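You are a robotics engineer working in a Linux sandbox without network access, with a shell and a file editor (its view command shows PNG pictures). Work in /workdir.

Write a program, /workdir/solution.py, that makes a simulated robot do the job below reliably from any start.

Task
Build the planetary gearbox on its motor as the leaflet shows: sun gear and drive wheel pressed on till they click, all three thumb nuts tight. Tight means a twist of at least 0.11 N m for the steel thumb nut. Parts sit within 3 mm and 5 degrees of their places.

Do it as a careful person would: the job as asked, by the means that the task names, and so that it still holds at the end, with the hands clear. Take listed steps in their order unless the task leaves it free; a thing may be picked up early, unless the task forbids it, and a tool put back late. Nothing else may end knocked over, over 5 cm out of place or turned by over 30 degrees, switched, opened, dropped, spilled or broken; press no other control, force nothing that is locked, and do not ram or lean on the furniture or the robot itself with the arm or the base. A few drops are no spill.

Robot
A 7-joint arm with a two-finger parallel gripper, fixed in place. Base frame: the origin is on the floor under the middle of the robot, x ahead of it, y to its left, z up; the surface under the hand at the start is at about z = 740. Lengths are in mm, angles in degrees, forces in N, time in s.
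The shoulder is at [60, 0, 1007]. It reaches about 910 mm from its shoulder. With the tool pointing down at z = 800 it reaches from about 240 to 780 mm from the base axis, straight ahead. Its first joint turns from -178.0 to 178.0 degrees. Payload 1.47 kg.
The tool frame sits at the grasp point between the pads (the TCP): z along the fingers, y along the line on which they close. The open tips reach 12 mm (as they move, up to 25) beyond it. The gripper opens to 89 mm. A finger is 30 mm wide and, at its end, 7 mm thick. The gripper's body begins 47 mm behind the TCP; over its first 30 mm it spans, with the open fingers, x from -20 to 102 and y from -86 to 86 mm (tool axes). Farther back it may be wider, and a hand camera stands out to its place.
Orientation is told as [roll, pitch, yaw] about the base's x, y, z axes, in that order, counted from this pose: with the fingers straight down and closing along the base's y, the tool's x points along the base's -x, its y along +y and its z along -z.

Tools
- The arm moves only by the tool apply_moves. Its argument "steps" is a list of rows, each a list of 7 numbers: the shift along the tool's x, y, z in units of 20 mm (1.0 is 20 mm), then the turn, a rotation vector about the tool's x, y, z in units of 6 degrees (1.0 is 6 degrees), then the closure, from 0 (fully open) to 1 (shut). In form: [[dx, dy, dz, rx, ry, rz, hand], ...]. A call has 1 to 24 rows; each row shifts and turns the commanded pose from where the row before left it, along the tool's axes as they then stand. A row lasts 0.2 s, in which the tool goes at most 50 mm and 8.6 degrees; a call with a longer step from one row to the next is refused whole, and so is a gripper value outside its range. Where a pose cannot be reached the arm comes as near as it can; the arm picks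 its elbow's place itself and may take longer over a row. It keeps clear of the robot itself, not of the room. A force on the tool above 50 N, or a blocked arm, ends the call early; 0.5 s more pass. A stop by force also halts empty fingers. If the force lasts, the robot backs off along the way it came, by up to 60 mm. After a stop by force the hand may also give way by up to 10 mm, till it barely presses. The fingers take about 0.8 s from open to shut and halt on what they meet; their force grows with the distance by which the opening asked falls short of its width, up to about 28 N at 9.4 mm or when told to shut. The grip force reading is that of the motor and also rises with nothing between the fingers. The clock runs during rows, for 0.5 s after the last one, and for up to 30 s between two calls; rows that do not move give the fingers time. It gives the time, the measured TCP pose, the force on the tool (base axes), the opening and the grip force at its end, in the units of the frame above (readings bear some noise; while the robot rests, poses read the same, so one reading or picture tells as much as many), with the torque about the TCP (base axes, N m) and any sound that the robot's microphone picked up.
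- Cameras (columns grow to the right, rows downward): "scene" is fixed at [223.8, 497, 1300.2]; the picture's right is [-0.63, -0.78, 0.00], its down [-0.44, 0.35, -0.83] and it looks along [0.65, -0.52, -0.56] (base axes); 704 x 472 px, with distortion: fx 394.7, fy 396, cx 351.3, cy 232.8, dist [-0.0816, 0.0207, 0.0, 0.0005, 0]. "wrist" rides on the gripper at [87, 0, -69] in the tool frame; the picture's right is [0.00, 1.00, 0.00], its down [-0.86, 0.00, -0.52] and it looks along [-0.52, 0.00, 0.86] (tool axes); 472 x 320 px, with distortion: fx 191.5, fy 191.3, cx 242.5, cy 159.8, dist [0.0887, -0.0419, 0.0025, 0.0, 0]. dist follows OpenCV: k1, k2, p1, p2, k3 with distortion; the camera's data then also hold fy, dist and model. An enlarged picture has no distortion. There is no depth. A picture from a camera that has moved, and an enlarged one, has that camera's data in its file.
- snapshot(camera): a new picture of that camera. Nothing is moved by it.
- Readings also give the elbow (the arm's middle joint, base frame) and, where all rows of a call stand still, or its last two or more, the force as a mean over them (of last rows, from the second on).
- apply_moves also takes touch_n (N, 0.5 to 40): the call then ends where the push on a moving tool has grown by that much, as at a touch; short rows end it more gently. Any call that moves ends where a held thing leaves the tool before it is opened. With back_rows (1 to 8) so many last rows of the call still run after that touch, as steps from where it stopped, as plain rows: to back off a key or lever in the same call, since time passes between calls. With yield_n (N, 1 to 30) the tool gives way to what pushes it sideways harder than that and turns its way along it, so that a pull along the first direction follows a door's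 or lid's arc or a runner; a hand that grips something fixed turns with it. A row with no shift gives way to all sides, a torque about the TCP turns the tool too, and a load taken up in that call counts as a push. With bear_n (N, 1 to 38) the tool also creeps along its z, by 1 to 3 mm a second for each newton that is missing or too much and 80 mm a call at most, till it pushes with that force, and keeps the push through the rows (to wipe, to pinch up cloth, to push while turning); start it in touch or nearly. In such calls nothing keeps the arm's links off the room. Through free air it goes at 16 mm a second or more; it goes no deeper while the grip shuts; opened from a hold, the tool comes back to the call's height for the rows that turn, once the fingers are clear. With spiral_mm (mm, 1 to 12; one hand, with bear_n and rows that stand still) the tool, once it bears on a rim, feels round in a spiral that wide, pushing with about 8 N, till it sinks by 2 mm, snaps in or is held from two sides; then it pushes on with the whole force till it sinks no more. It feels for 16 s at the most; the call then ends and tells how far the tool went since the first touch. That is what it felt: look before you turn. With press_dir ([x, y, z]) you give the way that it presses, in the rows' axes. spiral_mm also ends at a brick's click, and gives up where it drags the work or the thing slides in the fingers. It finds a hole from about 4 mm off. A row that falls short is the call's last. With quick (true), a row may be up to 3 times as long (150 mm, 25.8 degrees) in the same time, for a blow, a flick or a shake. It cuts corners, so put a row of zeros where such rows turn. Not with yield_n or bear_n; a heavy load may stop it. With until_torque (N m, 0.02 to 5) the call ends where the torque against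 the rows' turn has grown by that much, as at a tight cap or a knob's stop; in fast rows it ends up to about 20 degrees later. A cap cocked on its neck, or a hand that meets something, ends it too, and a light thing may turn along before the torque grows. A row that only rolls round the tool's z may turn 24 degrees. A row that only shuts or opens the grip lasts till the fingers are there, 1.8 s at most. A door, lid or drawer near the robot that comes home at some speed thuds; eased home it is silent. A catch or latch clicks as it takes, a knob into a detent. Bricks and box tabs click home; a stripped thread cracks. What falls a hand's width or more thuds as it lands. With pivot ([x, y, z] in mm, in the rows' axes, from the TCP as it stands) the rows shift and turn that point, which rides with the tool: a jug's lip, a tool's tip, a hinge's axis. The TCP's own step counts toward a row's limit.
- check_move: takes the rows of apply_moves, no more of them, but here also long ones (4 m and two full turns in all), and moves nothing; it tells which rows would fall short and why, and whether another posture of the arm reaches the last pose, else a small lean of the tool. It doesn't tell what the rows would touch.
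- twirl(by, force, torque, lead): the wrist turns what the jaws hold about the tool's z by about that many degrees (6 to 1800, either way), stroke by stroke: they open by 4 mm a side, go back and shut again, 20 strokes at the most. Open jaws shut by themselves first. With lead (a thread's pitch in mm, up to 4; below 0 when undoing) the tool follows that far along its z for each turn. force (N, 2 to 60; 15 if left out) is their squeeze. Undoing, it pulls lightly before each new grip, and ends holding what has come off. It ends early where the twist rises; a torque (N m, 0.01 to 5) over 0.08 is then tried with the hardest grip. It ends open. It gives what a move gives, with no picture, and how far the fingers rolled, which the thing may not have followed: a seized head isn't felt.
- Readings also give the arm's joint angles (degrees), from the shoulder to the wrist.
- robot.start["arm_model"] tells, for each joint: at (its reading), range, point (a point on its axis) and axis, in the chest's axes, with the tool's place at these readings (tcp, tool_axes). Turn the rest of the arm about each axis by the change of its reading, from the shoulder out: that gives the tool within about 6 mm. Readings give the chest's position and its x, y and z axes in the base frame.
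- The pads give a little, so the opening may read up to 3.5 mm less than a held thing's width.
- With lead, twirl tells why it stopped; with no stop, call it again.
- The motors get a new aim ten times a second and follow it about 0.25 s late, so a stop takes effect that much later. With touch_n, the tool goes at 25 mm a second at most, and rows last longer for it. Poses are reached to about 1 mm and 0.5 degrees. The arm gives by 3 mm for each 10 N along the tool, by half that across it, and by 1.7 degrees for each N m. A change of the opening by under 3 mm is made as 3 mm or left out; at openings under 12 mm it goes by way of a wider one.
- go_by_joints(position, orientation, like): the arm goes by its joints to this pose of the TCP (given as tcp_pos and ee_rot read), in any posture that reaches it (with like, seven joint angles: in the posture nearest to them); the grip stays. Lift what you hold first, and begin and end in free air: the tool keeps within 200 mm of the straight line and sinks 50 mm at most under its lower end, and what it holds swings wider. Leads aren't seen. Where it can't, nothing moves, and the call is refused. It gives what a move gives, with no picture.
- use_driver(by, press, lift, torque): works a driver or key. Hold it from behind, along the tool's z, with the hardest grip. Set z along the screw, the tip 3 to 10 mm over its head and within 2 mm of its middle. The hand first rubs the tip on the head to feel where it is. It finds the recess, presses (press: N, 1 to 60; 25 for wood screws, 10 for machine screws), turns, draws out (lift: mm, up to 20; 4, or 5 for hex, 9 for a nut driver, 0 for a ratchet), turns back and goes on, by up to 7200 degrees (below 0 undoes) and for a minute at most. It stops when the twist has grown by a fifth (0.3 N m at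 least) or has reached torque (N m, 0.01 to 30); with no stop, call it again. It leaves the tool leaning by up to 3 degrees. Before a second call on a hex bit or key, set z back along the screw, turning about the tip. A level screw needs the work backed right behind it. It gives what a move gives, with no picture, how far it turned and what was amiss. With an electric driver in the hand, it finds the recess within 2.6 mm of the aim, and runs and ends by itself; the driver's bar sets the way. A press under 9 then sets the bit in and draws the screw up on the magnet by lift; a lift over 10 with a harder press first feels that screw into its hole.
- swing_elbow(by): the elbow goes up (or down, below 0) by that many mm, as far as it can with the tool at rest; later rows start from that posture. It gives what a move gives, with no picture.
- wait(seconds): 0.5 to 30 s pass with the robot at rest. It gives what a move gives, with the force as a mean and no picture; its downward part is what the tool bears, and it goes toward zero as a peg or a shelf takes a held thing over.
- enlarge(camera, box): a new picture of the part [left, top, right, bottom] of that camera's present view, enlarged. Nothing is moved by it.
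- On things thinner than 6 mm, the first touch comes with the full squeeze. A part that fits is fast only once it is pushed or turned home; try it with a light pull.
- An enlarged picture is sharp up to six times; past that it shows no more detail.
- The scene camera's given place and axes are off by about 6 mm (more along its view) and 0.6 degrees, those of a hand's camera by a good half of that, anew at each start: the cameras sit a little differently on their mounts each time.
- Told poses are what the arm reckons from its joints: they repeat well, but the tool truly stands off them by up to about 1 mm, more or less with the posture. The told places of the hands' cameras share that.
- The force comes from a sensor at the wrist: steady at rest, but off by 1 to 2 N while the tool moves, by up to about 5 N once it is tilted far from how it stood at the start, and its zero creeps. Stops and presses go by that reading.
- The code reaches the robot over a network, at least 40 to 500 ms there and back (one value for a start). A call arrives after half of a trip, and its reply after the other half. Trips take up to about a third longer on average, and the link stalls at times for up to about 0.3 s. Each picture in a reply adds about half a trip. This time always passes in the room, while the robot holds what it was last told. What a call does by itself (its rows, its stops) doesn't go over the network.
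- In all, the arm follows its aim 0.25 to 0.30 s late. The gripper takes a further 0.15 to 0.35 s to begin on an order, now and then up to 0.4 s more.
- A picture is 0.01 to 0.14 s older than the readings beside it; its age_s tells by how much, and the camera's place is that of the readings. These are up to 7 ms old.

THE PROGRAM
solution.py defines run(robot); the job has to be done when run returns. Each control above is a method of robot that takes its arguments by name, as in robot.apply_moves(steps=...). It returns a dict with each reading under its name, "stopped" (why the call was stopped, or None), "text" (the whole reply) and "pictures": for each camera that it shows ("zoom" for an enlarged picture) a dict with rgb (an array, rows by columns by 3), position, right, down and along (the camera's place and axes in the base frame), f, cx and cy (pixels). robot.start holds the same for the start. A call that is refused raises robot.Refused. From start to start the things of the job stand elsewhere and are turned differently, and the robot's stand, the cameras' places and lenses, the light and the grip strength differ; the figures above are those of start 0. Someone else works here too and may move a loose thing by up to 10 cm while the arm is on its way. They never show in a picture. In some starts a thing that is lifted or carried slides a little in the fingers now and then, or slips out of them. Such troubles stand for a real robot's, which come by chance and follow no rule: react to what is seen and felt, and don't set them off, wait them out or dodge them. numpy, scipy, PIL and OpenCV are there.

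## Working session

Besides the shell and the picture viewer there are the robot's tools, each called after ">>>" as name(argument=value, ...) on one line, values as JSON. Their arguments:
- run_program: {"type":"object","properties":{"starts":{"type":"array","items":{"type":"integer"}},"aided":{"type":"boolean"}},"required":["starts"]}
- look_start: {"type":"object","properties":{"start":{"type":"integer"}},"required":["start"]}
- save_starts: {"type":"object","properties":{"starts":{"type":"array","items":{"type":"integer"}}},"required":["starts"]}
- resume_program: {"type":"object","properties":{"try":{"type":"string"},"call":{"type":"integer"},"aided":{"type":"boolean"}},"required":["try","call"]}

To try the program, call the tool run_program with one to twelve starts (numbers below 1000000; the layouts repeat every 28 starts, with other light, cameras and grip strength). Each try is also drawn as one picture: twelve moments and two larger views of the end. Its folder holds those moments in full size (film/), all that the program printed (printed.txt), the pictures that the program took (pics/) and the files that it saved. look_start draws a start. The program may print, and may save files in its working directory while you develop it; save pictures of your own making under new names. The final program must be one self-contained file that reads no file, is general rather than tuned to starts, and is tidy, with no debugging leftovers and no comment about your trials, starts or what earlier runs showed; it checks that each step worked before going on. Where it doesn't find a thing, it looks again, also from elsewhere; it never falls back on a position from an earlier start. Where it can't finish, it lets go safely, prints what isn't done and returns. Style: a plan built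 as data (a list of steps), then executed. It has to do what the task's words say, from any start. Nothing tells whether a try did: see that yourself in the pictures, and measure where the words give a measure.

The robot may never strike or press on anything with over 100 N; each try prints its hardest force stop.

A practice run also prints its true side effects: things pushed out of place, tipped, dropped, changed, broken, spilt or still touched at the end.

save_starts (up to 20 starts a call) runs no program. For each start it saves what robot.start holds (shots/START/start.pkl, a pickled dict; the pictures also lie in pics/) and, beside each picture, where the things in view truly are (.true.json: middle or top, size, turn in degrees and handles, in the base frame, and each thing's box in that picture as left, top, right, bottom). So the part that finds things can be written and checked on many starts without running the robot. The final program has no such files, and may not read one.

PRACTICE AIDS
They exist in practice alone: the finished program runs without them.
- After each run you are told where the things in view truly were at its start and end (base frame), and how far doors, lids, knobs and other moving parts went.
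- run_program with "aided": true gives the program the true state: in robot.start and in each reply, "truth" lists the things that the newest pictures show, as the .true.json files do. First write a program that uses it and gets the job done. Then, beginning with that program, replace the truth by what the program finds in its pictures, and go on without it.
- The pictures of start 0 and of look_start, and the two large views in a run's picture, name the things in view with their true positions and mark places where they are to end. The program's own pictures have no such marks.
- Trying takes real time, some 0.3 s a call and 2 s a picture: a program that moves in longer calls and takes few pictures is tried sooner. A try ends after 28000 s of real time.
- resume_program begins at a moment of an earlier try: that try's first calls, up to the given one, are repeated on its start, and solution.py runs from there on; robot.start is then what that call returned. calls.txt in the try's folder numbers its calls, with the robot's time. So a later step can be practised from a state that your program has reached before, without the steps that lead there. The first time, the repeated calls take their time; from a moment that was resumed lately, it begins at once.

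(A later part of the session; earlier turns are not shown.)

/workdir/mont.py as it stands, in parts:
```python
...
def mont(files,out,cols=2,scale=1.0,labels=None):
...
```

View /workdir/tmp/a.png

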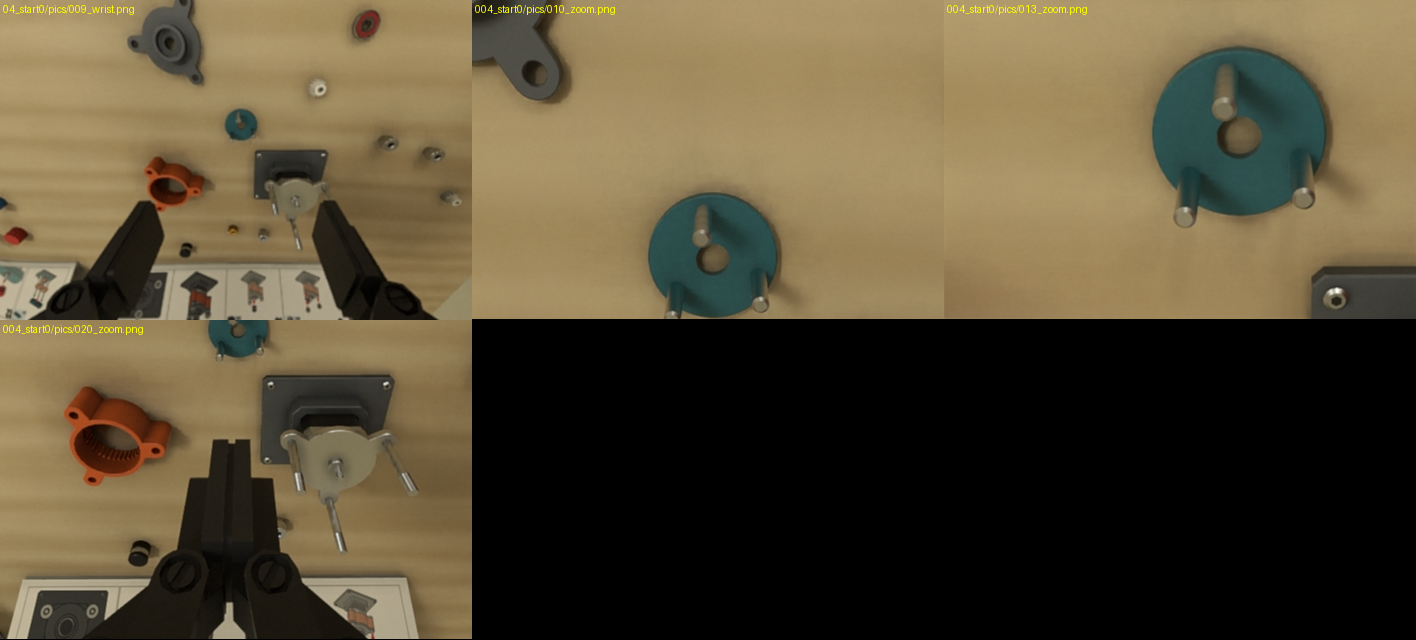

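View /workdir/tmp/b.png

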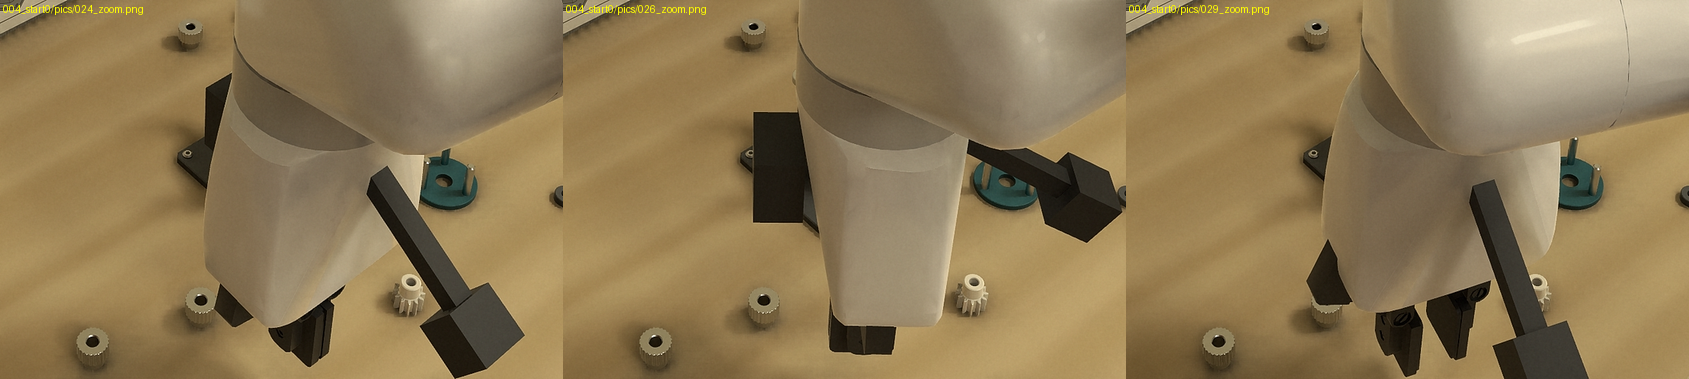

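```bash
cd /workdir; cat > dev.py <<'EOF'
import numpy as np, time, os, pickle
from scipy.spatial.transform import Rotation as Rot
R0=np.diag([-1.,1,-1])
def Rm(rpy): return Rot.from_euler('xyz',rpy,degrees=True).as_matrix()@R0
def rpy_of(R): return Rot.from_matrix(R@R0).as_euler('xyz',degrees=True)
def Rz(a): return Rot.from_euler('z',a,degrees=True).as_matrix()
def project(p,X):
    X=np.asarray(X,float)-p['position']
    z=X@p['along'];x=X@p['right']/z;y=X@p['down']/z
    if 'dist' in p:
        k1,k2,p1,p2,k3=p['dist'];r2=x*x+y*y;g=1+k1*r2+k2*r2**2+k3*r2**3
        x,y=x*g+2*p1*x*y+p2*(r2+2*x*x),y*g+p1*(r2+2*y*y)+2*p2*x*y
    return np.stack([p['f']*x+p['cx'],p.get('fy',p['f'])*y+p['cy']],-1)
class D:
    def __init__(s,robot):
        s.r=robot;s.st=robot.start;s.h=0;s.n=0
        s.cams={k:dict(v) for k,v in robot.start.get('pictures',{}).items()}
        if 'wrist' not in s.cams:
            for c in('wrist','scene'): s.cams[c]=robot.snapshot(camera=c)['pictures'][c]
        w=s.cams['wrist'];R=s.R
        s.cp=R.T@(w['position']-s.P);s.cR=R.T@np.array([w['right'],w['down'],w['along']]).T
    @property
    def P(s): return np.array(s.st['tcp_pos'])
    @property
    def R(s): return Rm(s.st['ee_rot'])
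    def show(s,tag=''):
        st=s.st
        print(tag,'P',st['tcp_pos'],st['ee_rot'],'F',st['ft_force'],'T',st['wrist_torque'],'w',st['gripper_width'],st['grasp_force'],'t',st['clock'],'STOP '+st['stopped'] if st['stopped'] else '',
              {k:v for k,v in st.items() if k not in('stopped', 'text', 'clock', 'tcp_pos', 'ee_rot', 'ft_force', 'wrist_torque', 'gripper_width', 'grasp_force', 'joint angles', 'elbow', "joints allow a turn about the tool's z of", 'chest position', 'chest axes', 'truth', 'pictures')} or '')
    def rows(s,rows,tag='',**kw):
        s.st=s.r.apply_moves(steps=[[float(x) for x in r] for r in rows],**kw);s.show(tag);return s.st
    def go(s,p,R1=None,h=None,step=40,rstep=8,tag='go',pad=0,**kw):
        if h is not None:s.h=h
        P,R=s.P,s.R
        if R1 is None:R1=R
        rv=Rot.from_matrix(R.T@R1).as_rotvec(degrees=True);d=np.array(p)-P
        n=int(max(1,np.ceil(np.linalg.norm(d)/step),np.ceil(np.linalg.norm(rv)/rstep)))
        rows=[]
        for i in range(n):
            rows.append(list(R.T@d/n/20)+list(rv/n/6)+[s.h]);R=R@Rot.from_rotvec(rv/n,degrees=True).as_matrix()
        rows+=[[0]*6+[s.h]]*pad
        for i in range(0,len(rows),24): s.rows(rows[i:i+24],f'{tag} {np.round(p,1)}',**kw)
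        return s.st
    def joints(s,p,R,like=None):
        kw=dict(like=[float(x) for x in like]) if like is not None else {}
        s.st=s.r.go_by_joints(position=[float(x) for x in p],orientation=[float(x) for x in rpy_of(R)],**kw);s.show('joints');print('   q',s.st['joint angles'])
    def grip(s,w):
        s.h=float(np.clip(1-w/89,0,1));return s.rows([[0]*6+[s.h]],f'grip {w}')
    def cam(s,name):
        c=dict(s.cams[name])
        if name=='wrist':
            c['position']=s.P+s.R@s.cp;c['right'],c['down'],c['along']=(s.R@s.cR).T
        return c
    def keep(s,p,tag):
        p=dict(p);p['tcp']=s.P;p['rot']=s.st['ee_rot'];p['w']=s.st['gripper_width'];p['q']=s.st['joint angles'];s.n+=1
        pickle.dump(p,open(f'z{s.n:03d}_{tag}.pkl','wb'));return p
    def zoom(s,name,X,rad,tag=''):
        c=s.cam(name);u=project(c,X);d=np.linalg.norm(np.array(X)-c['position']);r=rad*c['f']/d
        H,W=c['rgb'].shape[:2]
        box=[max(0,u[0]-r*1.47),max(0,u[1]-r),min(W,u[0]+r*1.47),min(H,u[1]+r)]
        try: r=s.r.enlarge(camera=name,box=[int(round(b)) for b in box])
        except s.r.Refused as e: print('refused',e,box);return
        return s.keep(r['pictures']['zoom'],tag)
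    def truth(s):
        return s.st.get('truth')
def load(run,pat='*'):
    import glob
    return [dict(pickle.load(open(f,'rb')),name=os.path.basename(f)[:-4]) for f in sorted(glob.glob(f'/workdir/runs/{run}*/z{pat}.pkl'))]
EOF
cat > solution.py <<'EOF'
import sys; sys.path.insert(0,'/workdir')
from dev import *
def run(robot):
    d=D(robot)
    sc=d.cams['scene']
    p=np.array([480,290,1130.])
    v=p-sc['position'];v/=np.linalg.norm(v)
    z=np.array([0,0,-1.]);z-=v*(z@v);z/=np.linalg.norm(z)
    R=np.array([v,np.cross(z,v),z]).T
    d.joints(p,R,like=[30,0,0,100,0,80,-40])
    for w in [89,40,17,0]:
        d.grip(w);d.zoom('scene',p-z*15,55,f'fingy{w}')
    d.go(p,R@Rz(90));d.zoom('scene',p-z*15,55,'fingx0')
    d.grip(89);d.zoom('scene',p-z*15,55,'fingx89')
    d.zoom('scene',p-z*90,150,'hand')
    d.joints([520,34,850],Rz(180)@R0,like=[0,0,0,100,0,80,0])
    d.rows([[0]*7]*3)
    for k in range(6): d.rows([[0.01,0,0,0,0,0,0]]+[[0]*7]*2,'x+.2')
    for k in range(4): d.rows([[0,0.01,0,0,0,0,0]]+[[0]*7]*2,'y+.2')
    for k in range(4): d.rows([[0,0,0.01,0,0,0,0]]+[[0]*7]*2,'z+.2')
    for k in range(3): d.rows([[-0.025,0,0,0,0,0,0]]+[[0]*7]*2,'x-.5')
    for k in range(3): d.rows([[0,-0.025,0,0,0,0,0]],'y-.5')
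    for k in range(2): 
        d.rows([[1,0,0,0,0,0,0]],'x+20');d.rows([[0]*7]*3);d.rows([[-1,0,0,0,0,0,0]],'x-20');d.rows([[0]*7]*3)
    parts={'carrier':([519,34,752],26),'planet':([476,116,749],16),'bearing':([422,150,744],16),'nut':([540,211,748],16),'ring':([596,-66,755],45),'cover':([428,-29,746],45),'out':([369,-157,755],28),'sun':([708,19,745],16),'wheel':([756,-68,748],16),'motor':([597,104,815],60)}
    for n,(X,rad) in parts.items():
        X=np.array(X,float)
        if n=='motor':
            d.go([d.P[0],d.P[1],930])
            for yaw in(180,120,240):
                d.go([X[0],X[1],885],Rz(yaw)@R0,pad=2);d.zoom('wrist',X,rad,n);d.zoom('wrist',X,20,n+'c')
            R=Rz(180)@R0
            d.go(X+[-70,0,65],R,pad=2);d.zoom('wrist',X,rad,n);d.zoom('wrist',X,20,n+'c')
            continue
        R=Rz(180 if X[0]<650 else 130)@R0
        d.go([d.P[0],d.P[1],900])
        t=X-R[:,0]*80
        d.go([t[0],t[1],900],R)
        d.go([t[0],t[1],800 if n not in('sun','wheel') else 880],R,pad=2);d.zoom('wrist',X,rad,n+'_top')
        d.go([X[0],X[1],800],R,pad=2);d.zoom('wrist',X,rad,n+'_obl')
EOF
```

```text
(no output)
```

>>> run_program(starts=[0])

```text
start 0: the program ran to its end; ended at 145 s after 111 calls; force stops 0; side effects: none; picture: runs/005_start0/film.png
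truly, at the start (base frame, mm): planet carrier middle [519.0, 34.0, 754.0], turned 100.0 degrees; planet gear middle [629.0, 332.0, 749.0], turned -78.0 degrees; planet gear middle [476.0, 116.0, 749.0], turned 72.0 degrees; planet gear middle [561.0, 357.0, 749.0], turned 106.0 degrees; ring gear middle [596.0, -66.0, 754.0], turned 119.0 degrees; output carrier middle [369.0, -157.0, 758.0], turned 166.0 degrees; gearbox cover middle [428.0, -29.0, 747.0], turned 62.0 degrees; output bearing middle [422.0, 150.0, 743.0], turned 154.0 degrees; sun gear middle [708.0, 19.0, 745.0], turned 3.0 degrees; steel thumb nut middle [540.0, 211.0, 748.0], turned -110.0 degrees; steel thumb nut middle [557.0, 272.0, 748.0], turned -137.0 degrees; steel thumb nut middle [715.0, 70.0, 748.0], turned -172.0 degrees; filament drive wheel middle [756.0, -68.0, 749.0], turned 127.0 degrees; motor strap middle [557.0, -355.0, 744.0], turned -95.0 degrees; shaft coupler middle [642.0, -335.0, 752.0], turned 90.0 degrees; lift motor middle [542.0, -435.0, 770.0], turned -84.0 degrees
truly, at the end (base frame, mm): planet carrier middle [519.0, 34.0, 754.0], turned 100.0 degrees; planet gear middle [629.0, 332.0, 749.0], turned -78.0 degrees; planet gear middle [476.0, 116.0, 749.0], turned 72.0 degrees; planet gear middle [561.0, 357.0, 749.0], turned 106.0 degrees; ring gear middle [596.0, -66.0, 754.0], turned 119.0 degrees; output carrier middle [369.0, -157.0, 758.0], turned 166.0 degrees; gearbox cover middle [428.0, -29.0, 747.0], turned 62.0 degrees; output bearing middle [422.0, 150.0, 743.0], turned 154.0 degrees; sun gear middle [708.0, 19.0, 745.0], turned 3.0 degrees; steel thumb nut middle [540.0, 211.0, 748.0], turned -110.0 degrees; steel thumb nut middle [557.0,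 272.0, 748.0], turned -137.0 degrees; steel thumb nut middle [715.0, 70.0, 748.0], turned -172.0 degrees; filament drive wheel middle [756.0, -68.0, 749.0], turned 127.0 degrees; leaflet middle [901.0, 5.0, 873.0], turned -89.0 degrees
, -0.14]}
go [429.  -28.8 900. ] P [427.3, -29.2, 899.7] [0.0, 0.0, 179.8] F [-0.1, -0.1, -0.2] T [0.02, 0.0, -0.01] w 88.8 0.1 t 105.2  
go [ 289. -157.  900.] P [289.7, -157.9, 900.0] [-0.2, 0.2, -179.7] F [-0.1, -0.2, 0.1] T [0.02, 0.0, 0.0] w 88.8 0.0 t 106.9  
go [ 289. -157.  800.] P [289.1, -157.3, 800.3] [0.1, -0.2, 179.9] F [0.1, -0.2, 0.3] T [0.03, 0.02, 0.01] w 88.8 0.0 t 108.7  {'mean force': [0.46, -0.39, -0.37]}
go [ 369. -157.  800.] P [369.9, -156.2, 800.1] [0.0, -0.1, -179.8] F [-0.1, -0.2, 0.4] T [0.02, -0.01, 0.01] w 88.8 0.0 t 110.7  {'mean force': [0.65, -0.17, 0.17]}
go [ 369.9 -156.2  900. ] P [369.2, -156.4, 900.5] [0.1, 0.1, -179.8] F [0.3, 0.0, 0.3] T [-0.01, 0.04, 0.01] w 88.8 0.1 t 112.4  
go [656.6  80.3 900. ] P [657.0, 79.6, 899.2] [0.2, -0.1, 129.8] F [-0.2, 0.1, -0.2] T [-0.03, -0.04, 0.0] w 88.8 0.0 t 115.3  
go [656.6  80.3 880. ] P [656.7, 80.8, 880.1] [0.0, 0.0, 129.9] F [0.1, -0.1, 0.0] T [0.01, 0.02, 0.0] w 88.8 0.1 t 116.6  {'mean force': [0.03, -0.04, -0.19]}
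go [708.  19. 800.] P [708.3, 19.2, 800.5] [-0.2, 0.1, 130.1] F [-0.1, -0.1, 0.0] T [0.02, 0.0, 0.01] w 88.8 0.1 t 118.8  {'mean force': [0.5, -0.39, -0.25]}
go [708.3  19.2 900. ] P [708.3, 19.1, 899.4] [-0.2, 0.1, 130.1] F [0.2, -0.2, -0.2] T [0.03, 0.03, 0.0] w 88.8 0.1 t 120.6  
go [704.6  -6.7 900. ] P [704.7, -5.8, 900.3] [-0.2, 0.1, 130.1] F [0.0, -0.1, 0.1] T [0.02, 0.01, 0.0] w 88.8 0.0 t 122.4  
go [704.6  -6.7 880. ] P [704.9, -8.3, 880.3] [0.4, -0.3, 130.1] F [0.2, -0.1, 0.1] T [0.01, 0.03, 0.0] w 88.8 0.0 t 124.5  {'mean force': [0.31, 0.0, -0.04]}
go [756. -68. 800.] P [755.6, -67.8, 800.4] [-0.1, 0.2, 130.1] F [0.1, 0.0, 0.3] T [0.0, 0.01, 0.0] w 88.8 0.0 t 126.7  {'mean force': [0.46, -0.26, 0.03]}
go [755.6 -67.8 930. ] P [755.3, -67.6, 929.5] [-0.1, 0.2, 130.1] F [-0.3, -0.1, -0.2] T [0.03, -0.02, 0.02] w 88.8 0.0 t 128.7  
go [597. 104. 885.] P [597.8, 104.4, 885.4] [-0.1, 0.1, 179.9] F [0.2, -0.1, 0.4] T [0.02, 0.03, 0.01] w 88.8 0.1 t 131.2  {'mean force': [0.02, 0.34, 0.05]}
go [597. 104. 885.] P [596.9, 104.1, 885.4] [0.2, 0.1, 119.9] F [0.2, -0.3, 0.0] T [0.04, 0.03, 0.0] w 88.8 0.1 t 134.8  {'mean force': [0.1, -0.18, -0.02]}
go [597. 104. 885.] P [596.9, 104.1, 885.9] [0.2, 0.0, -119.8] F [0.4, 0.1, 0.4] T [-0.01, 0.07, 0.01] w 88.8 0.1 t 140.1  {'mean force': [0.31, -0.14, 0.12]}
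go [527. 104. 880.] P [527.1, 103.5, 880.2] [-0.2, 0.0, -180.0] F [0.2, 0.3, 0.1] T [-0.05, 0.05, 0.0] w 88.8 0.2 t 143.6  {'mean force': [0.11, 0.0, 0.03]}
```

```bash
cd /workdir; sed -n 1,48p runs/005_start0/printed.txt | cut -c1-75; python3 - <<'EOF'
from dev import *; from mont import mont
Z=load('005')
mont([z['rgb'] for z in Z[:6]],'tmp/a.png',3,0.8,[z['name'] for z in Z[:6]])
mont([z['rgb'] for z in Z[7:19]],'tmp/b.png',4,1,[z['name'] for z in Z[7:19]])
mont([z['rgb'] for z in Z[19:]],'tmp/c.png',4,1,[z['name'] for z in Z[19:]])
EOF
```

```text
joints P [480.4, 290.2, 1130.2] [0.1, -27.1, 141.2] F [0.1, -0.1, -0.2] T [
   q [64.6, 31.6, -68.3, 65.9, 50.6, 118.4, 51.1]
grip 89 P [480.2, 290.5, 1130.3] [0.1, -27.2, 141.1] F [0.2, 0.1, -0.1] T [
grip 40 P [480.2, 290.5, 1130.2] [0.1, -27.2, 141.1] F [0.2, 0.1, -0.1] T [
grip 17 P [480.2, 290.5, 1130.2] [0.1, -27.2, 141.1] F [0.2, -0.1, -0.3] T 
grip 0 P [480.2, 290.5, 1130.2] [0.1, -27.2, 141.1] F [0.4, -0.2, -0.1] T [
go [ 480.  290. 1130.] P [479.9, 290.0, 1130.0] [27.2, 0.0, 51.0] F [0.3, -
grip 89 P [479.9, 290.1, 1129.9] [27.3, 0.0, 51.2] F [0.2, 0.0, 0.1] T [-0.
joints P [519.6, 34.3, 849.6] [0.0, 0.0, -179.9] F [0.3, -0.2, -0.2] T [0.0
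   q [7.4, 7.8, -3.2, 128.4, 0.6, 43.8, 3.7]
 P [519.7, 34.1, 849.5] [0.0, 0.0, 180.0] F [0.0, -0.1, 0.0] T [0.0, 0.01, 
x+.2 P [519.7, 34.1, 849.6] [0.0, 0.0, 180.0] F [0.2, -0.2, -0.1] T [0.03, 
x+.2 P [520.5, 33.5, 849.6] [0.0, 0.0, 180.0] F [0.0, -0.2, 0.0] T [0.02, 0
x+.2 P [520.4, 33.6, 849.6] [0.0, 0.0, 180.0] F [-0.1, -0.2, 0.0] T [0.01, 
x+.2 P [520.4, 33.6, 849.6] [0.0, 0.0, 180.0] F [-0.1, -0.4, 0.0] T [0.05, 
x+.2 P [521.0, 34.6, 849.7] [0.0, 0.0, 180.0] F [-0.2, -0.3, -0.1] T [0.04,
x+.2 P [521.0, 34.5, 849.7] [0.0, 0.0, 180.0] F [-0.2, -0.2, 0.2] T [0.03, 
y+.2 P [521.0, 34.5, 849.7] [0.0, 0.0, 180.0] F [-0.2, -0.1, 0.0] T [0.01, 
y+.2 P [521.0, 34.5, 849.7] [0.0, 0.0, 180.0] F [0.0, -0.4, -0.2] T [0.05, 
y+.2 P [521.2, 33.1, 849.6] [0.0, 0.0, 180.0] F [-0.1, -0.2, -0.1] T [0.02,
y+.2 P [521.2, 33.1, 849.6] [0.0, 0.0, 180.0] F [-0.1, -0.1, -0.1] T [0.01,
z+.2 P [521.2, 33.2, 849.6] [0.0, 0.0, 180.0] F [-0.1, -0.1, -0.1] T [0.01,
z+.2 P [521.2, 33.1, 849.6] [0.0, 0.0, 180.0] F [0.1, -0.4, 0.1] T [0.05, 0
z+.2 P [521.2, 33.2, 849.6] [0.0, 0.0, 180.0] F [0.0, -0.2, -0.1] T [0.02, 
z+.2 P [521.2, 33.1, 849.6] [0.0, 0.0, 180.0] F [-0.2, -0.1, 0.1] T [0.01, 
x-.5 P [521.2, 33.1, 849.6] [0.0, 0.0, 180.0] F [0.1, -0.4, 0.1] T [0.06, 0
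x-.5 P [520.5, 33.5, 849.6] [0.0, 0.0, 180.0] F [0.2, -0.3, -0.1] T [0.03, 
x-.5 P [519.8, 32.9, 848.7] [0.0, 0.0, 180.0] F [-0.3, -0.2, 0.2] T [0.02, 
y-.5 P [519.7, 34.4, 848.6] [0.0, 0.0, 180.0] F [-0.2, 0.0, 0.0] T [-0.01, 
y-.5 P [519.7, 34.3, 848.7] [0.0, 0.0, 180.0] F [-0.2, 0.0, 0.1] T [0.01, -
y-.5 P [519.7, 34.3, 848.6] [0.0, 0.0, 180.0] F [-0.2, 0.0, -0.1] T [0.0, -
x+20 P [540.1, 34.8, 849.5] [0.0, -0.1, 180.0] F [0.3, 0.0, 0.1] T [0.0, 0.
 P [539.8, 34.8, 849.5] [0.0, 0.0, 180.0] F [-0.3, 0.0, 0.2] T [-0.01, -0.0
x-20 P [520.0, 34.9, 849.6] [0.0, 0.0, 180.0] F [-0.1, 0.2, -0.2] T [-0.02,
 P [520.2, 34.9, 849.4] [0.0, 0.0, 180.0] F [0.1, 0.1, 0.1] T [-0.01, 0.01,
x+20 P [539.4, 34.4, 849.3] [0.0, -0.1, 180.0] F [-0.1, 0.0, -0.3] T [-0.02
 P [539.6, 34.5, 849.4] [0.0, 0.0, 180.0] F [0.0, -0.1, -0.1] T [0.02, 0.01
x-20 P [519.2, 34.6, 849.5] [0.0, 0.0, 180.0] F [0.0, 0.1, -0.2] T [-0.02, 
 P [519.5, 34.5, 849.3] [0.0, 0.0, 180.0] F [-0.1, -0.1, -0.2] T [0.02, -0.
go [519.5  34.5 900. ] P [519.2, 34.4, 899.3] [0.0, 0.0, 180.0] F [-0.1, 0.
go [439.  34. 900.] P [439.3, 35.3, 900.4] [0.0, 0.0, -180.0] F [0.2, 0.0, 
go [439.  34. 800.] P [438.5, 33.0, 800.3] [0.0, -0.1, 180.0] F [0.3, 0.1, 
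go [519.  34. 800.] P [519.4, 34.0, 799.7] [0.0, 0.0, 180.0] F [-0.4, -0.1,
go [519.4  34.  900. ] P [518.6, 34.0, 899.9] [0.0, 0.0, 180.0] F [-0.2, -0
go [396. 116. 900.] P [395.7, 116.4, 899.4] [0.1, 0.1, 180.0] F [0.1, 0.1, 
go [396. 116. 800.] P [396.7, 116.3, 800.3] [0.0, -0.1, 180.0] F [0.1, -0.4
go [476. 116. 800.] P [476.4, 115.9, 800.0] [0.0, -0.1, -180.0] F [-0.1, -0
go [476.4 115.9 900. ] P [475.6, 115.3, 899.9] [0.0, 0.0, -180.0] F [-0.1, 
```

View /workdir/tmp/a.png

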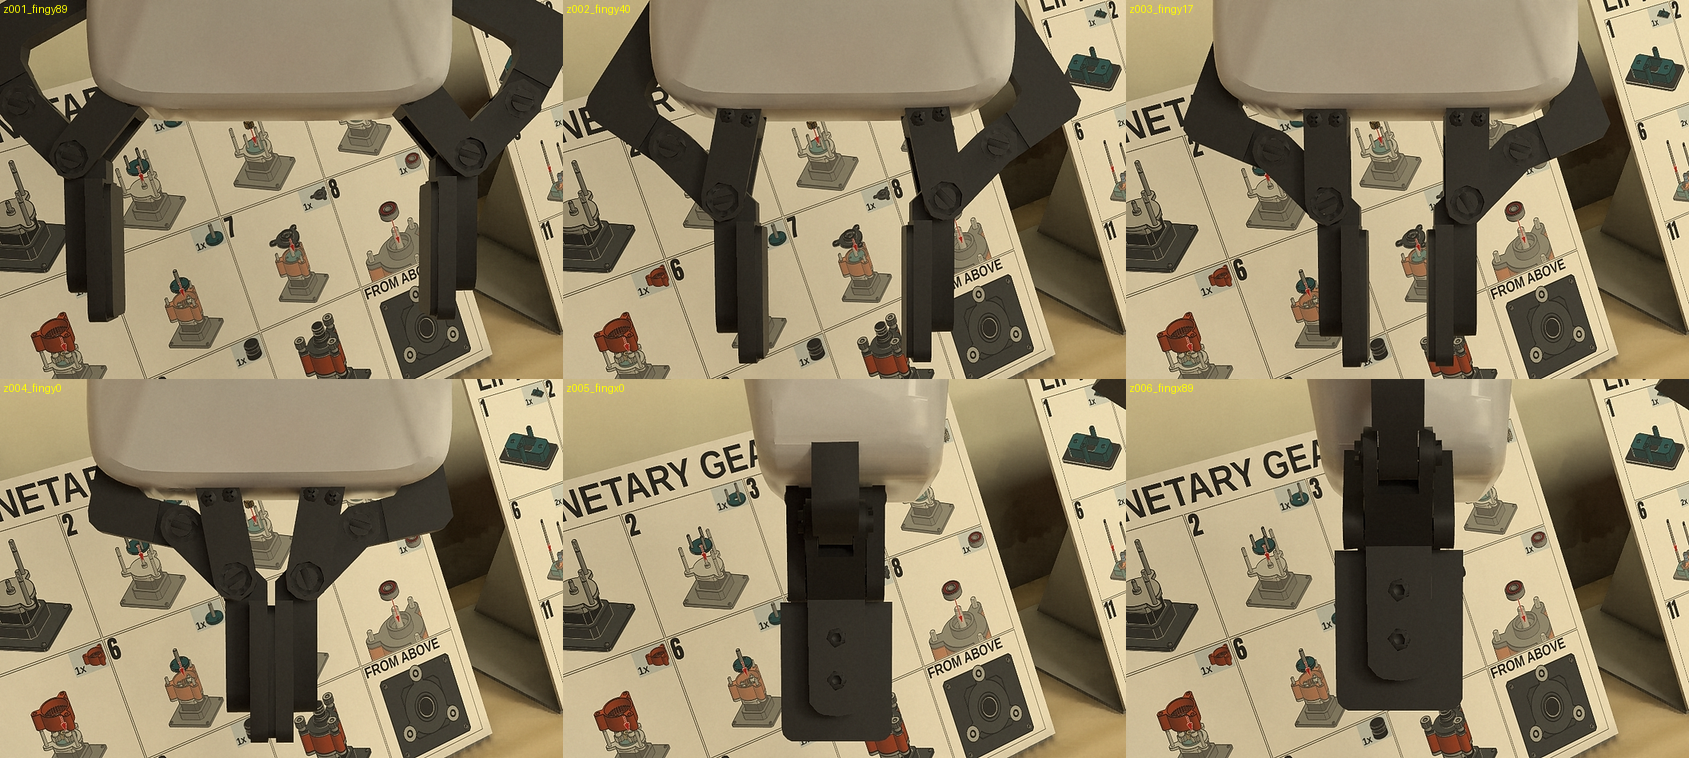

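View /workdir/tmp/b.png

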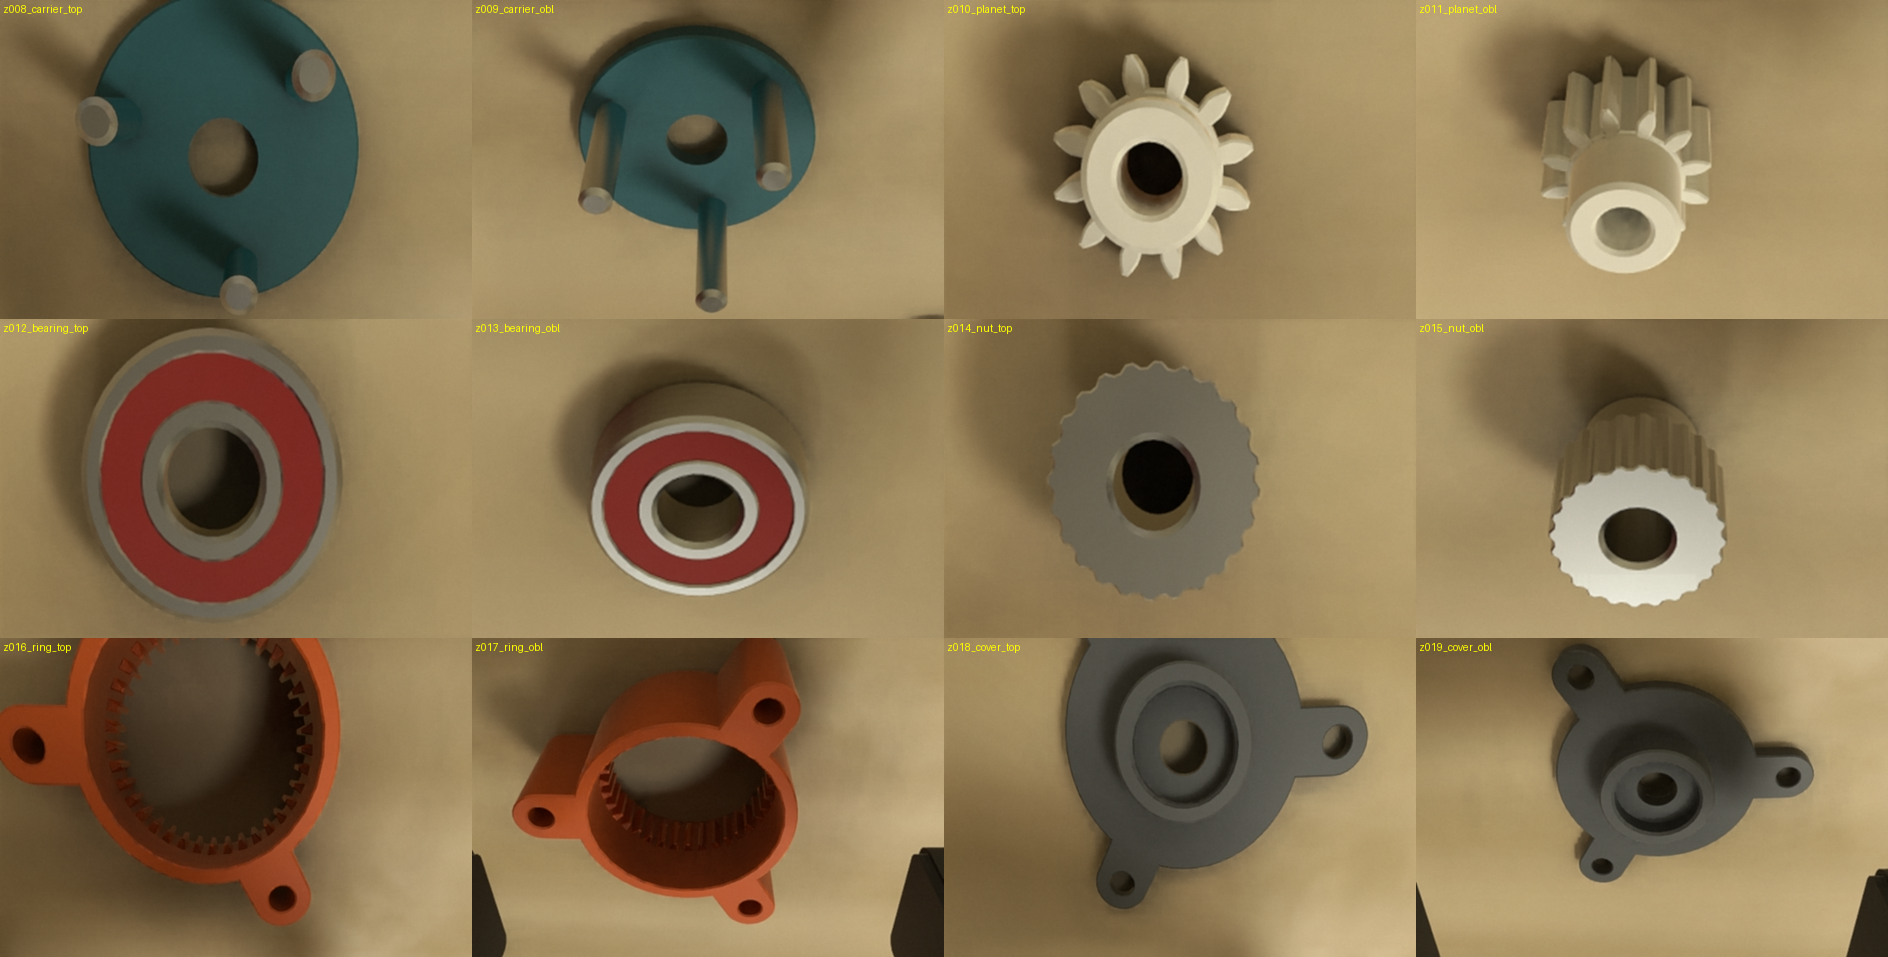

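View /workdir/tmp/c.png

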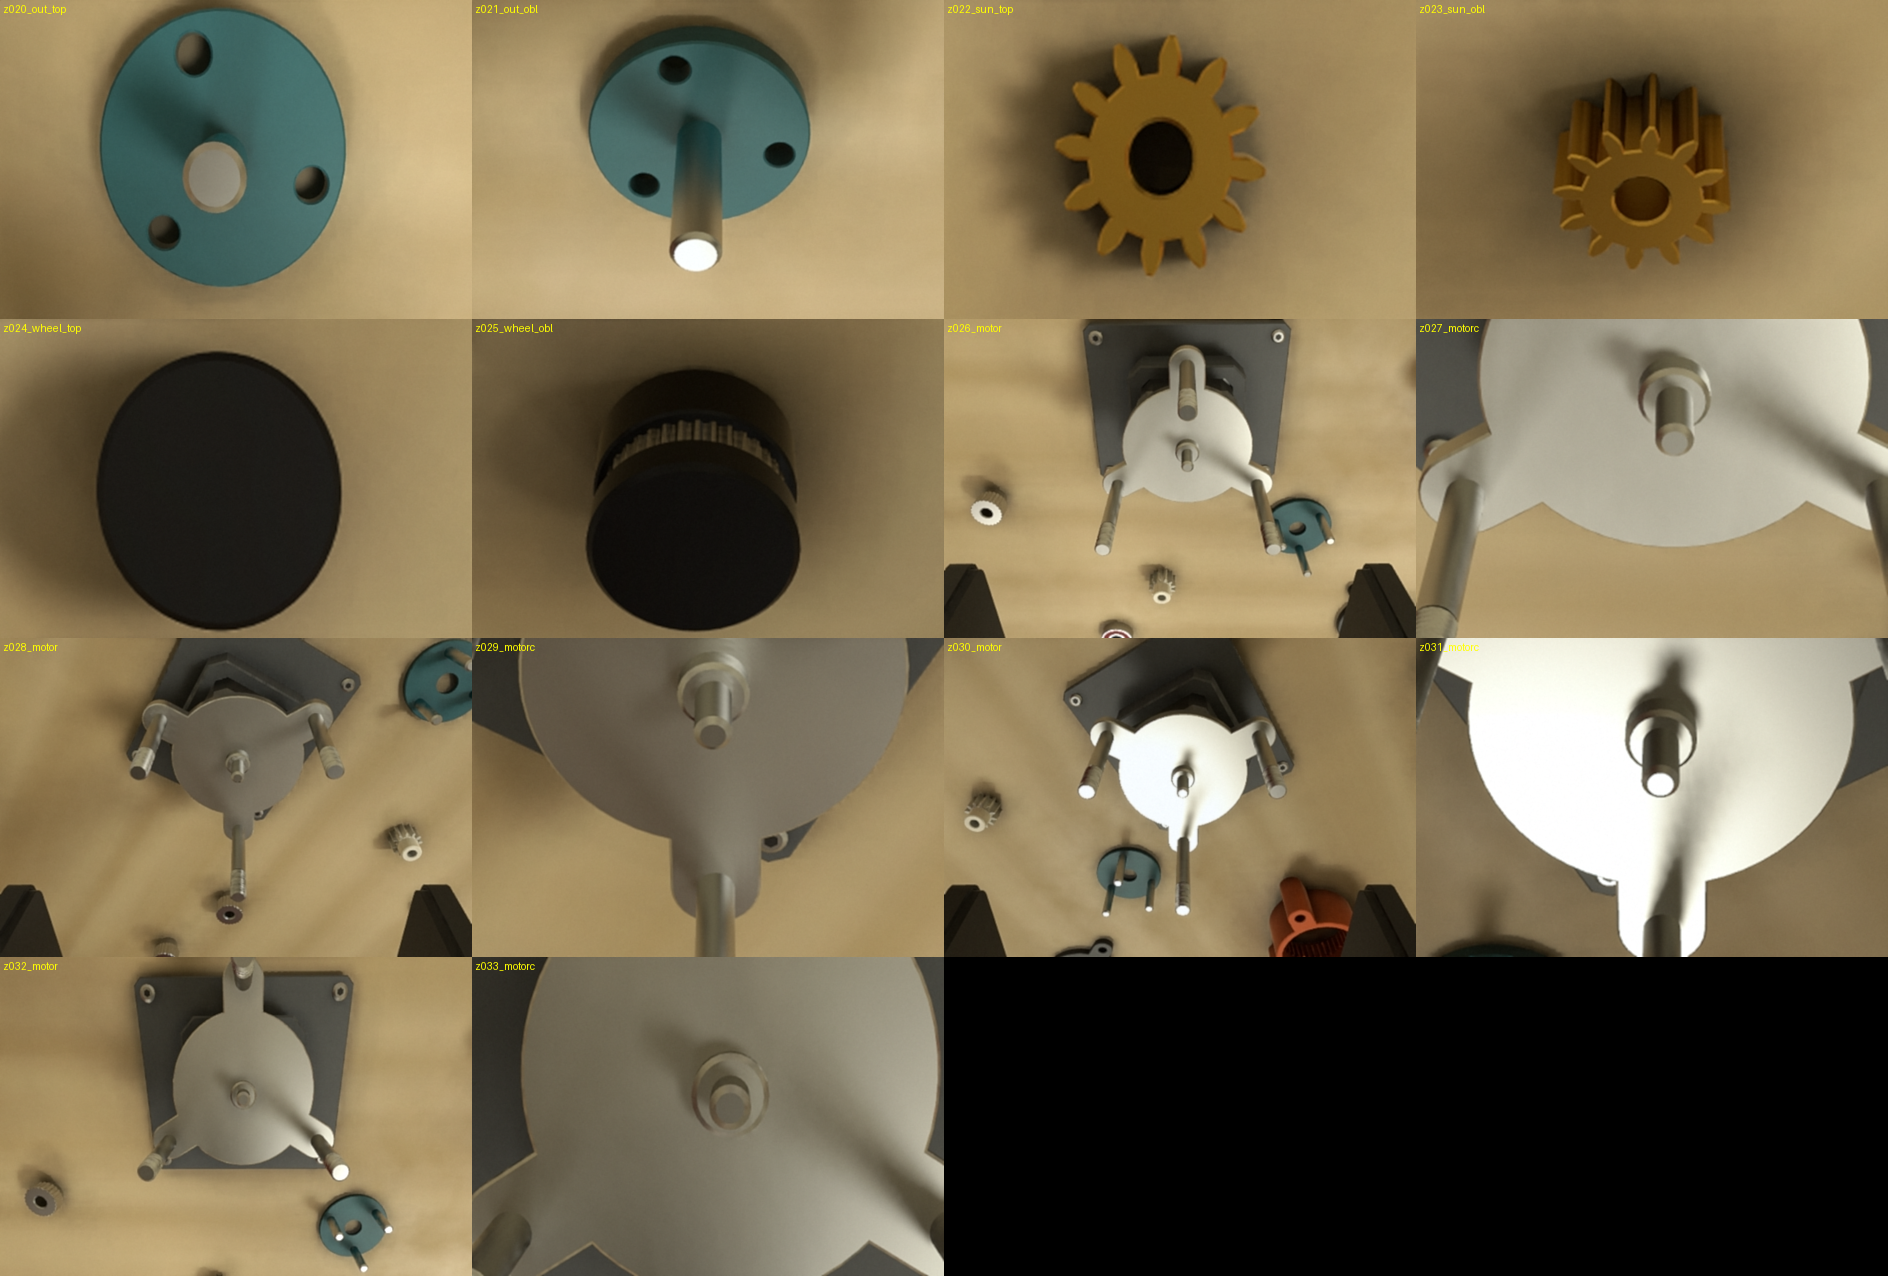

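```bash
cd /workdir; cat > meas.py <<'EOF'
from dev import *
import cv2
from scipy.optimize import least_squares
def corr(p,c):
    q=dict(p);A=np.array([p['right'],p['down'],p['along']]).T
    q['position']=p['position']+A@c[:3];A=A@Rot.from_rotvec(c[3:6],degrees=True).as_matrix()
    q['right'],q['down'],q['along']=A.T;return q
def rect(p,X,half,res=0.06):
    n=int(2*half/res);g=(np.arange(n)-(n-1)/2)*res
    xx,yy=np.meshgrid(g,-g);P=np.stack([xx+X[0],yy+X[1],xx*0+X[2]],-1)
    u=project(p,P.reshape(-1,3)).reshape(n,n,2).astype(np.float32)
    return cv2.remap(p['rgb'],u[...,0],u[...,1],cv2.INTER_CUBIC)
def circ(r,z,cx=0,cy=0,n=60,a0=0,a1=360):
    a=np.radians(np.linspace(a0,a1,n,endpoint=False))
    return np.stack([cx+r*np.cos(a),cy+r*np.sin(a),z+0*a,-np.sin(a),np.cos(a),0*a],1)
def search(p,E,w):
    if 'img' not in p: p['img']=cv2.GaussianBlur(np.sqrt(p['rgb'].astype(np.float32)),(0,0),0.7)
    u=project(p,E[:,:3]);t=project(p,E[:,:3]+0.01*E[:,3:])-u;t/=np.linalg.norm(t,axis=1)[:,None];n=np.stack([t[:,1],-t[:,0]],1)
    s=np.arange(-w-1,w+1.01,0.25)
    prof=0
    for k in(-1,0,1):
        q=(u[:,None]+n[:,None]*s[None,:,None]+t[:,None]*k).astype(np.float32)
        prof=prof+cv2.remap(p['img'],q[...,0],q[...,1],cv2.INTER_CUBIC,borderMode=cv2.BORDER_REPLICATE)/3
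    g=np.linalg.norm(prof[:,8:]-prof[:,:-8],axis=2);ss=s[4:-4]
    i=g.argmax(1);gm=g.max(1);H,W=p['rgb'].shape[:2]
    ok=(i>0)&(i<len(ss)-1)&(gm>0.35)&(u[:,0]>2)&(u[:,0]<W-3)&(u[:,1]>2)&(u[:,1]<H-3)
    return u+n*ss[i][:,None],n,ok
def fit(views,model,x0,ws=(8,5,3,2,2),free=None,prior=None):
    names=[k for k in x0 if free is None or k in free];x=dict(x0)
    for w in ws:
        T=[search(*model(x,v),w) for v in views]
        def res(a):
            y=dict(x);y.update(zip(names,a));o=[]
            for v,(q,n,ok) in zip(views,T):
                c,E=model(y,v);o.append((((project(c,E[:,:3])-q)*n).sum(1))[ok])
            o.append([(y[k]-x0[k])/(prior or {}).get(k,30) for k in names])
            return np.concatenate(o)
        r=least_squares(res,[x[k] for k in names],loss='cauchy',f_scale=max(0.5,w/4),x_scale=1)
        x.update(zip(names,r.x))
    print({k:round(float(x[k]),2) for k in names},'medres %.2f n %d'%(np.median(abs(r.fun)),len(r.fun)))
    return x
def overlay(p,E,k=2):
    im=cv2.resize(p['rgb'],None,fx=k,fy=k,interpolation=cv2.INTER_CUBIC)
    for u in project(p,E[:,:3]):
        if np.all(np.abs(u)<3000): cv2.circle(im,tuple(int(round(((v+.5)*k-.5)*16)) for v in u),12,(0,255,0),-1,cv2.LINE_AA,4)
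    return im
def place(E,x,y,z,yaw):
    R=Rz(yaw);return np.hstack([E[:,:3]@R.T+[x,y,z],E[:,3:]@R.T])
EOF
cat > m1.py <<'EOF'
from meas import *; from mont import mont
Z={z['name'][1:4]:z for z in load('005')}
obs={'026':{0:(243,93),120:(159,230),240:(328,230),'s':(243,145)},'028':{0:(335,133),240:(238,257),120:(138,134),'s':(238,140)},'030':{0:(143,153),240:(333,153),120:(239,272),'s':(238,153)},'032':{120:(147,215),240:(340,214),'s':(243,141)}}
import itertools
best=None
for sw in(1,-1):
  for perm28 in range(3):
    for perm30 in range(3):
      def res(a):
        o=[]
        for k,d in obs.items():
            c=corr(Z[k],a[:6])
            for n,u in d.items():
                if n=='s': X=[a[6],a[7],a[8]]
                else:
                    ang=np.radians(a[9]+sw*(n+120*{'028':perm28,'030':perm30}.get(k,0)));X=[a[6]+a[10]*np.cos(ang),a[7]+a[10]*np.sin(ang),a[11]]
                o+=list(project(c,X)-u)
        return np.r_[o,a[:3]/3,a[3:6]/.3]
      r=least_squares(res,[0,0,0,0,0,0,597,104,815,0,33,840])
      if best is None or r.cost<best.cost:best=r
print(best.cost,best.x.round(2))
a=best.x
def cam(x,v): 
    c=corr(v,np.array([x['c%d'%i] for i in range(6)]));
    if 'img' in v:c['img']=v['img']
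    return c
def seg(p,q,n=12):
    p=np.array(p,float);q=np.array(q,float);t=(q-p)/np.linalg.norm(q-p)
    return np.hstack([np.linspace(p,q,n),np.tile(t,(n,1))])
def model(x,v):
    E=[]
    for k in range(3):
        an=120*k;c,s=np.cos(np.radians(an)),np.sin(np.radians(an))
        E.append(circ(x['rp'],x['zp'],n=30,a0=an+18,a1=an+102))
        E.append(circ(x['rt'],x['zs'],x['rs']*c,x['rs']*s,16))
        E.append(circ(x['rl'],x['zp'],x['rs']*c,x['rs']*s,10,an-90,an+90))
    E.append(circ(x['rsh'],x['zsh'],n=16))
    return cam(x,v),place(np.vstack(E),x['x'],x['y'],0,x['yaw'])
x={'c%d'%i:a[i] for i in range(6)};x.update(x=a[6],y=a[7],yaw=a[9],rs=a[10],zs=a[11],zsh=a[8],rsh=1.9,rt=2.3,rp=26,zp=a[8]-14,rl=7)
V=[Z[k] for k in['026','027','028','029','030','031','032','033']]
x=fit(V,model,x,ws=(14,8,5),free=['rp','zp','rl'])
x=fit(V,model,x,ws=(5,3,2,2),prior={'c0':3,'c1':3,'c2':3,'c3':.4,'c4':.4,'c5':.4})
pickle.dump(x,open('tmp/cal.pkl','wb'))
mont([overlay(*model(x,v)) for v in [V[0],V[3],V[6],V[5]]],'tmp/a.png',2,0.8)
EOF
python3 m1.py
```

```text
6.872929545568471 [ 2.7000e+00 -1.8000e-01 -3.1000e-01 -1.1000e-01 -9.0000e-02 -4.0000e-02
  5.9744e+02  1.0108e+02  8.0396e+02  3.9000e-01  3.5280e+01  8.3299e+02]
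{'rp': 27.39, 'zp': 789.8, 'rl': 6.93} medres 0.52 n 981
{'c0': 3.49, 'c1': -0.9, 'c2': -0.48, 'c3': -0.32, 'c4': -0.36, 'c5': -0.03, 'x': 597.47, 'y': 101.0, 'yaw': 0.3, 'rs': 35.5, 'zs': 833.13, 'zsh': 804.48, 'rsh': 2.5, 'rt': 2.43, 'rp': 27.37, 'zp': 789.89, 'rl': 6.86} medres 0.25 n 959
```

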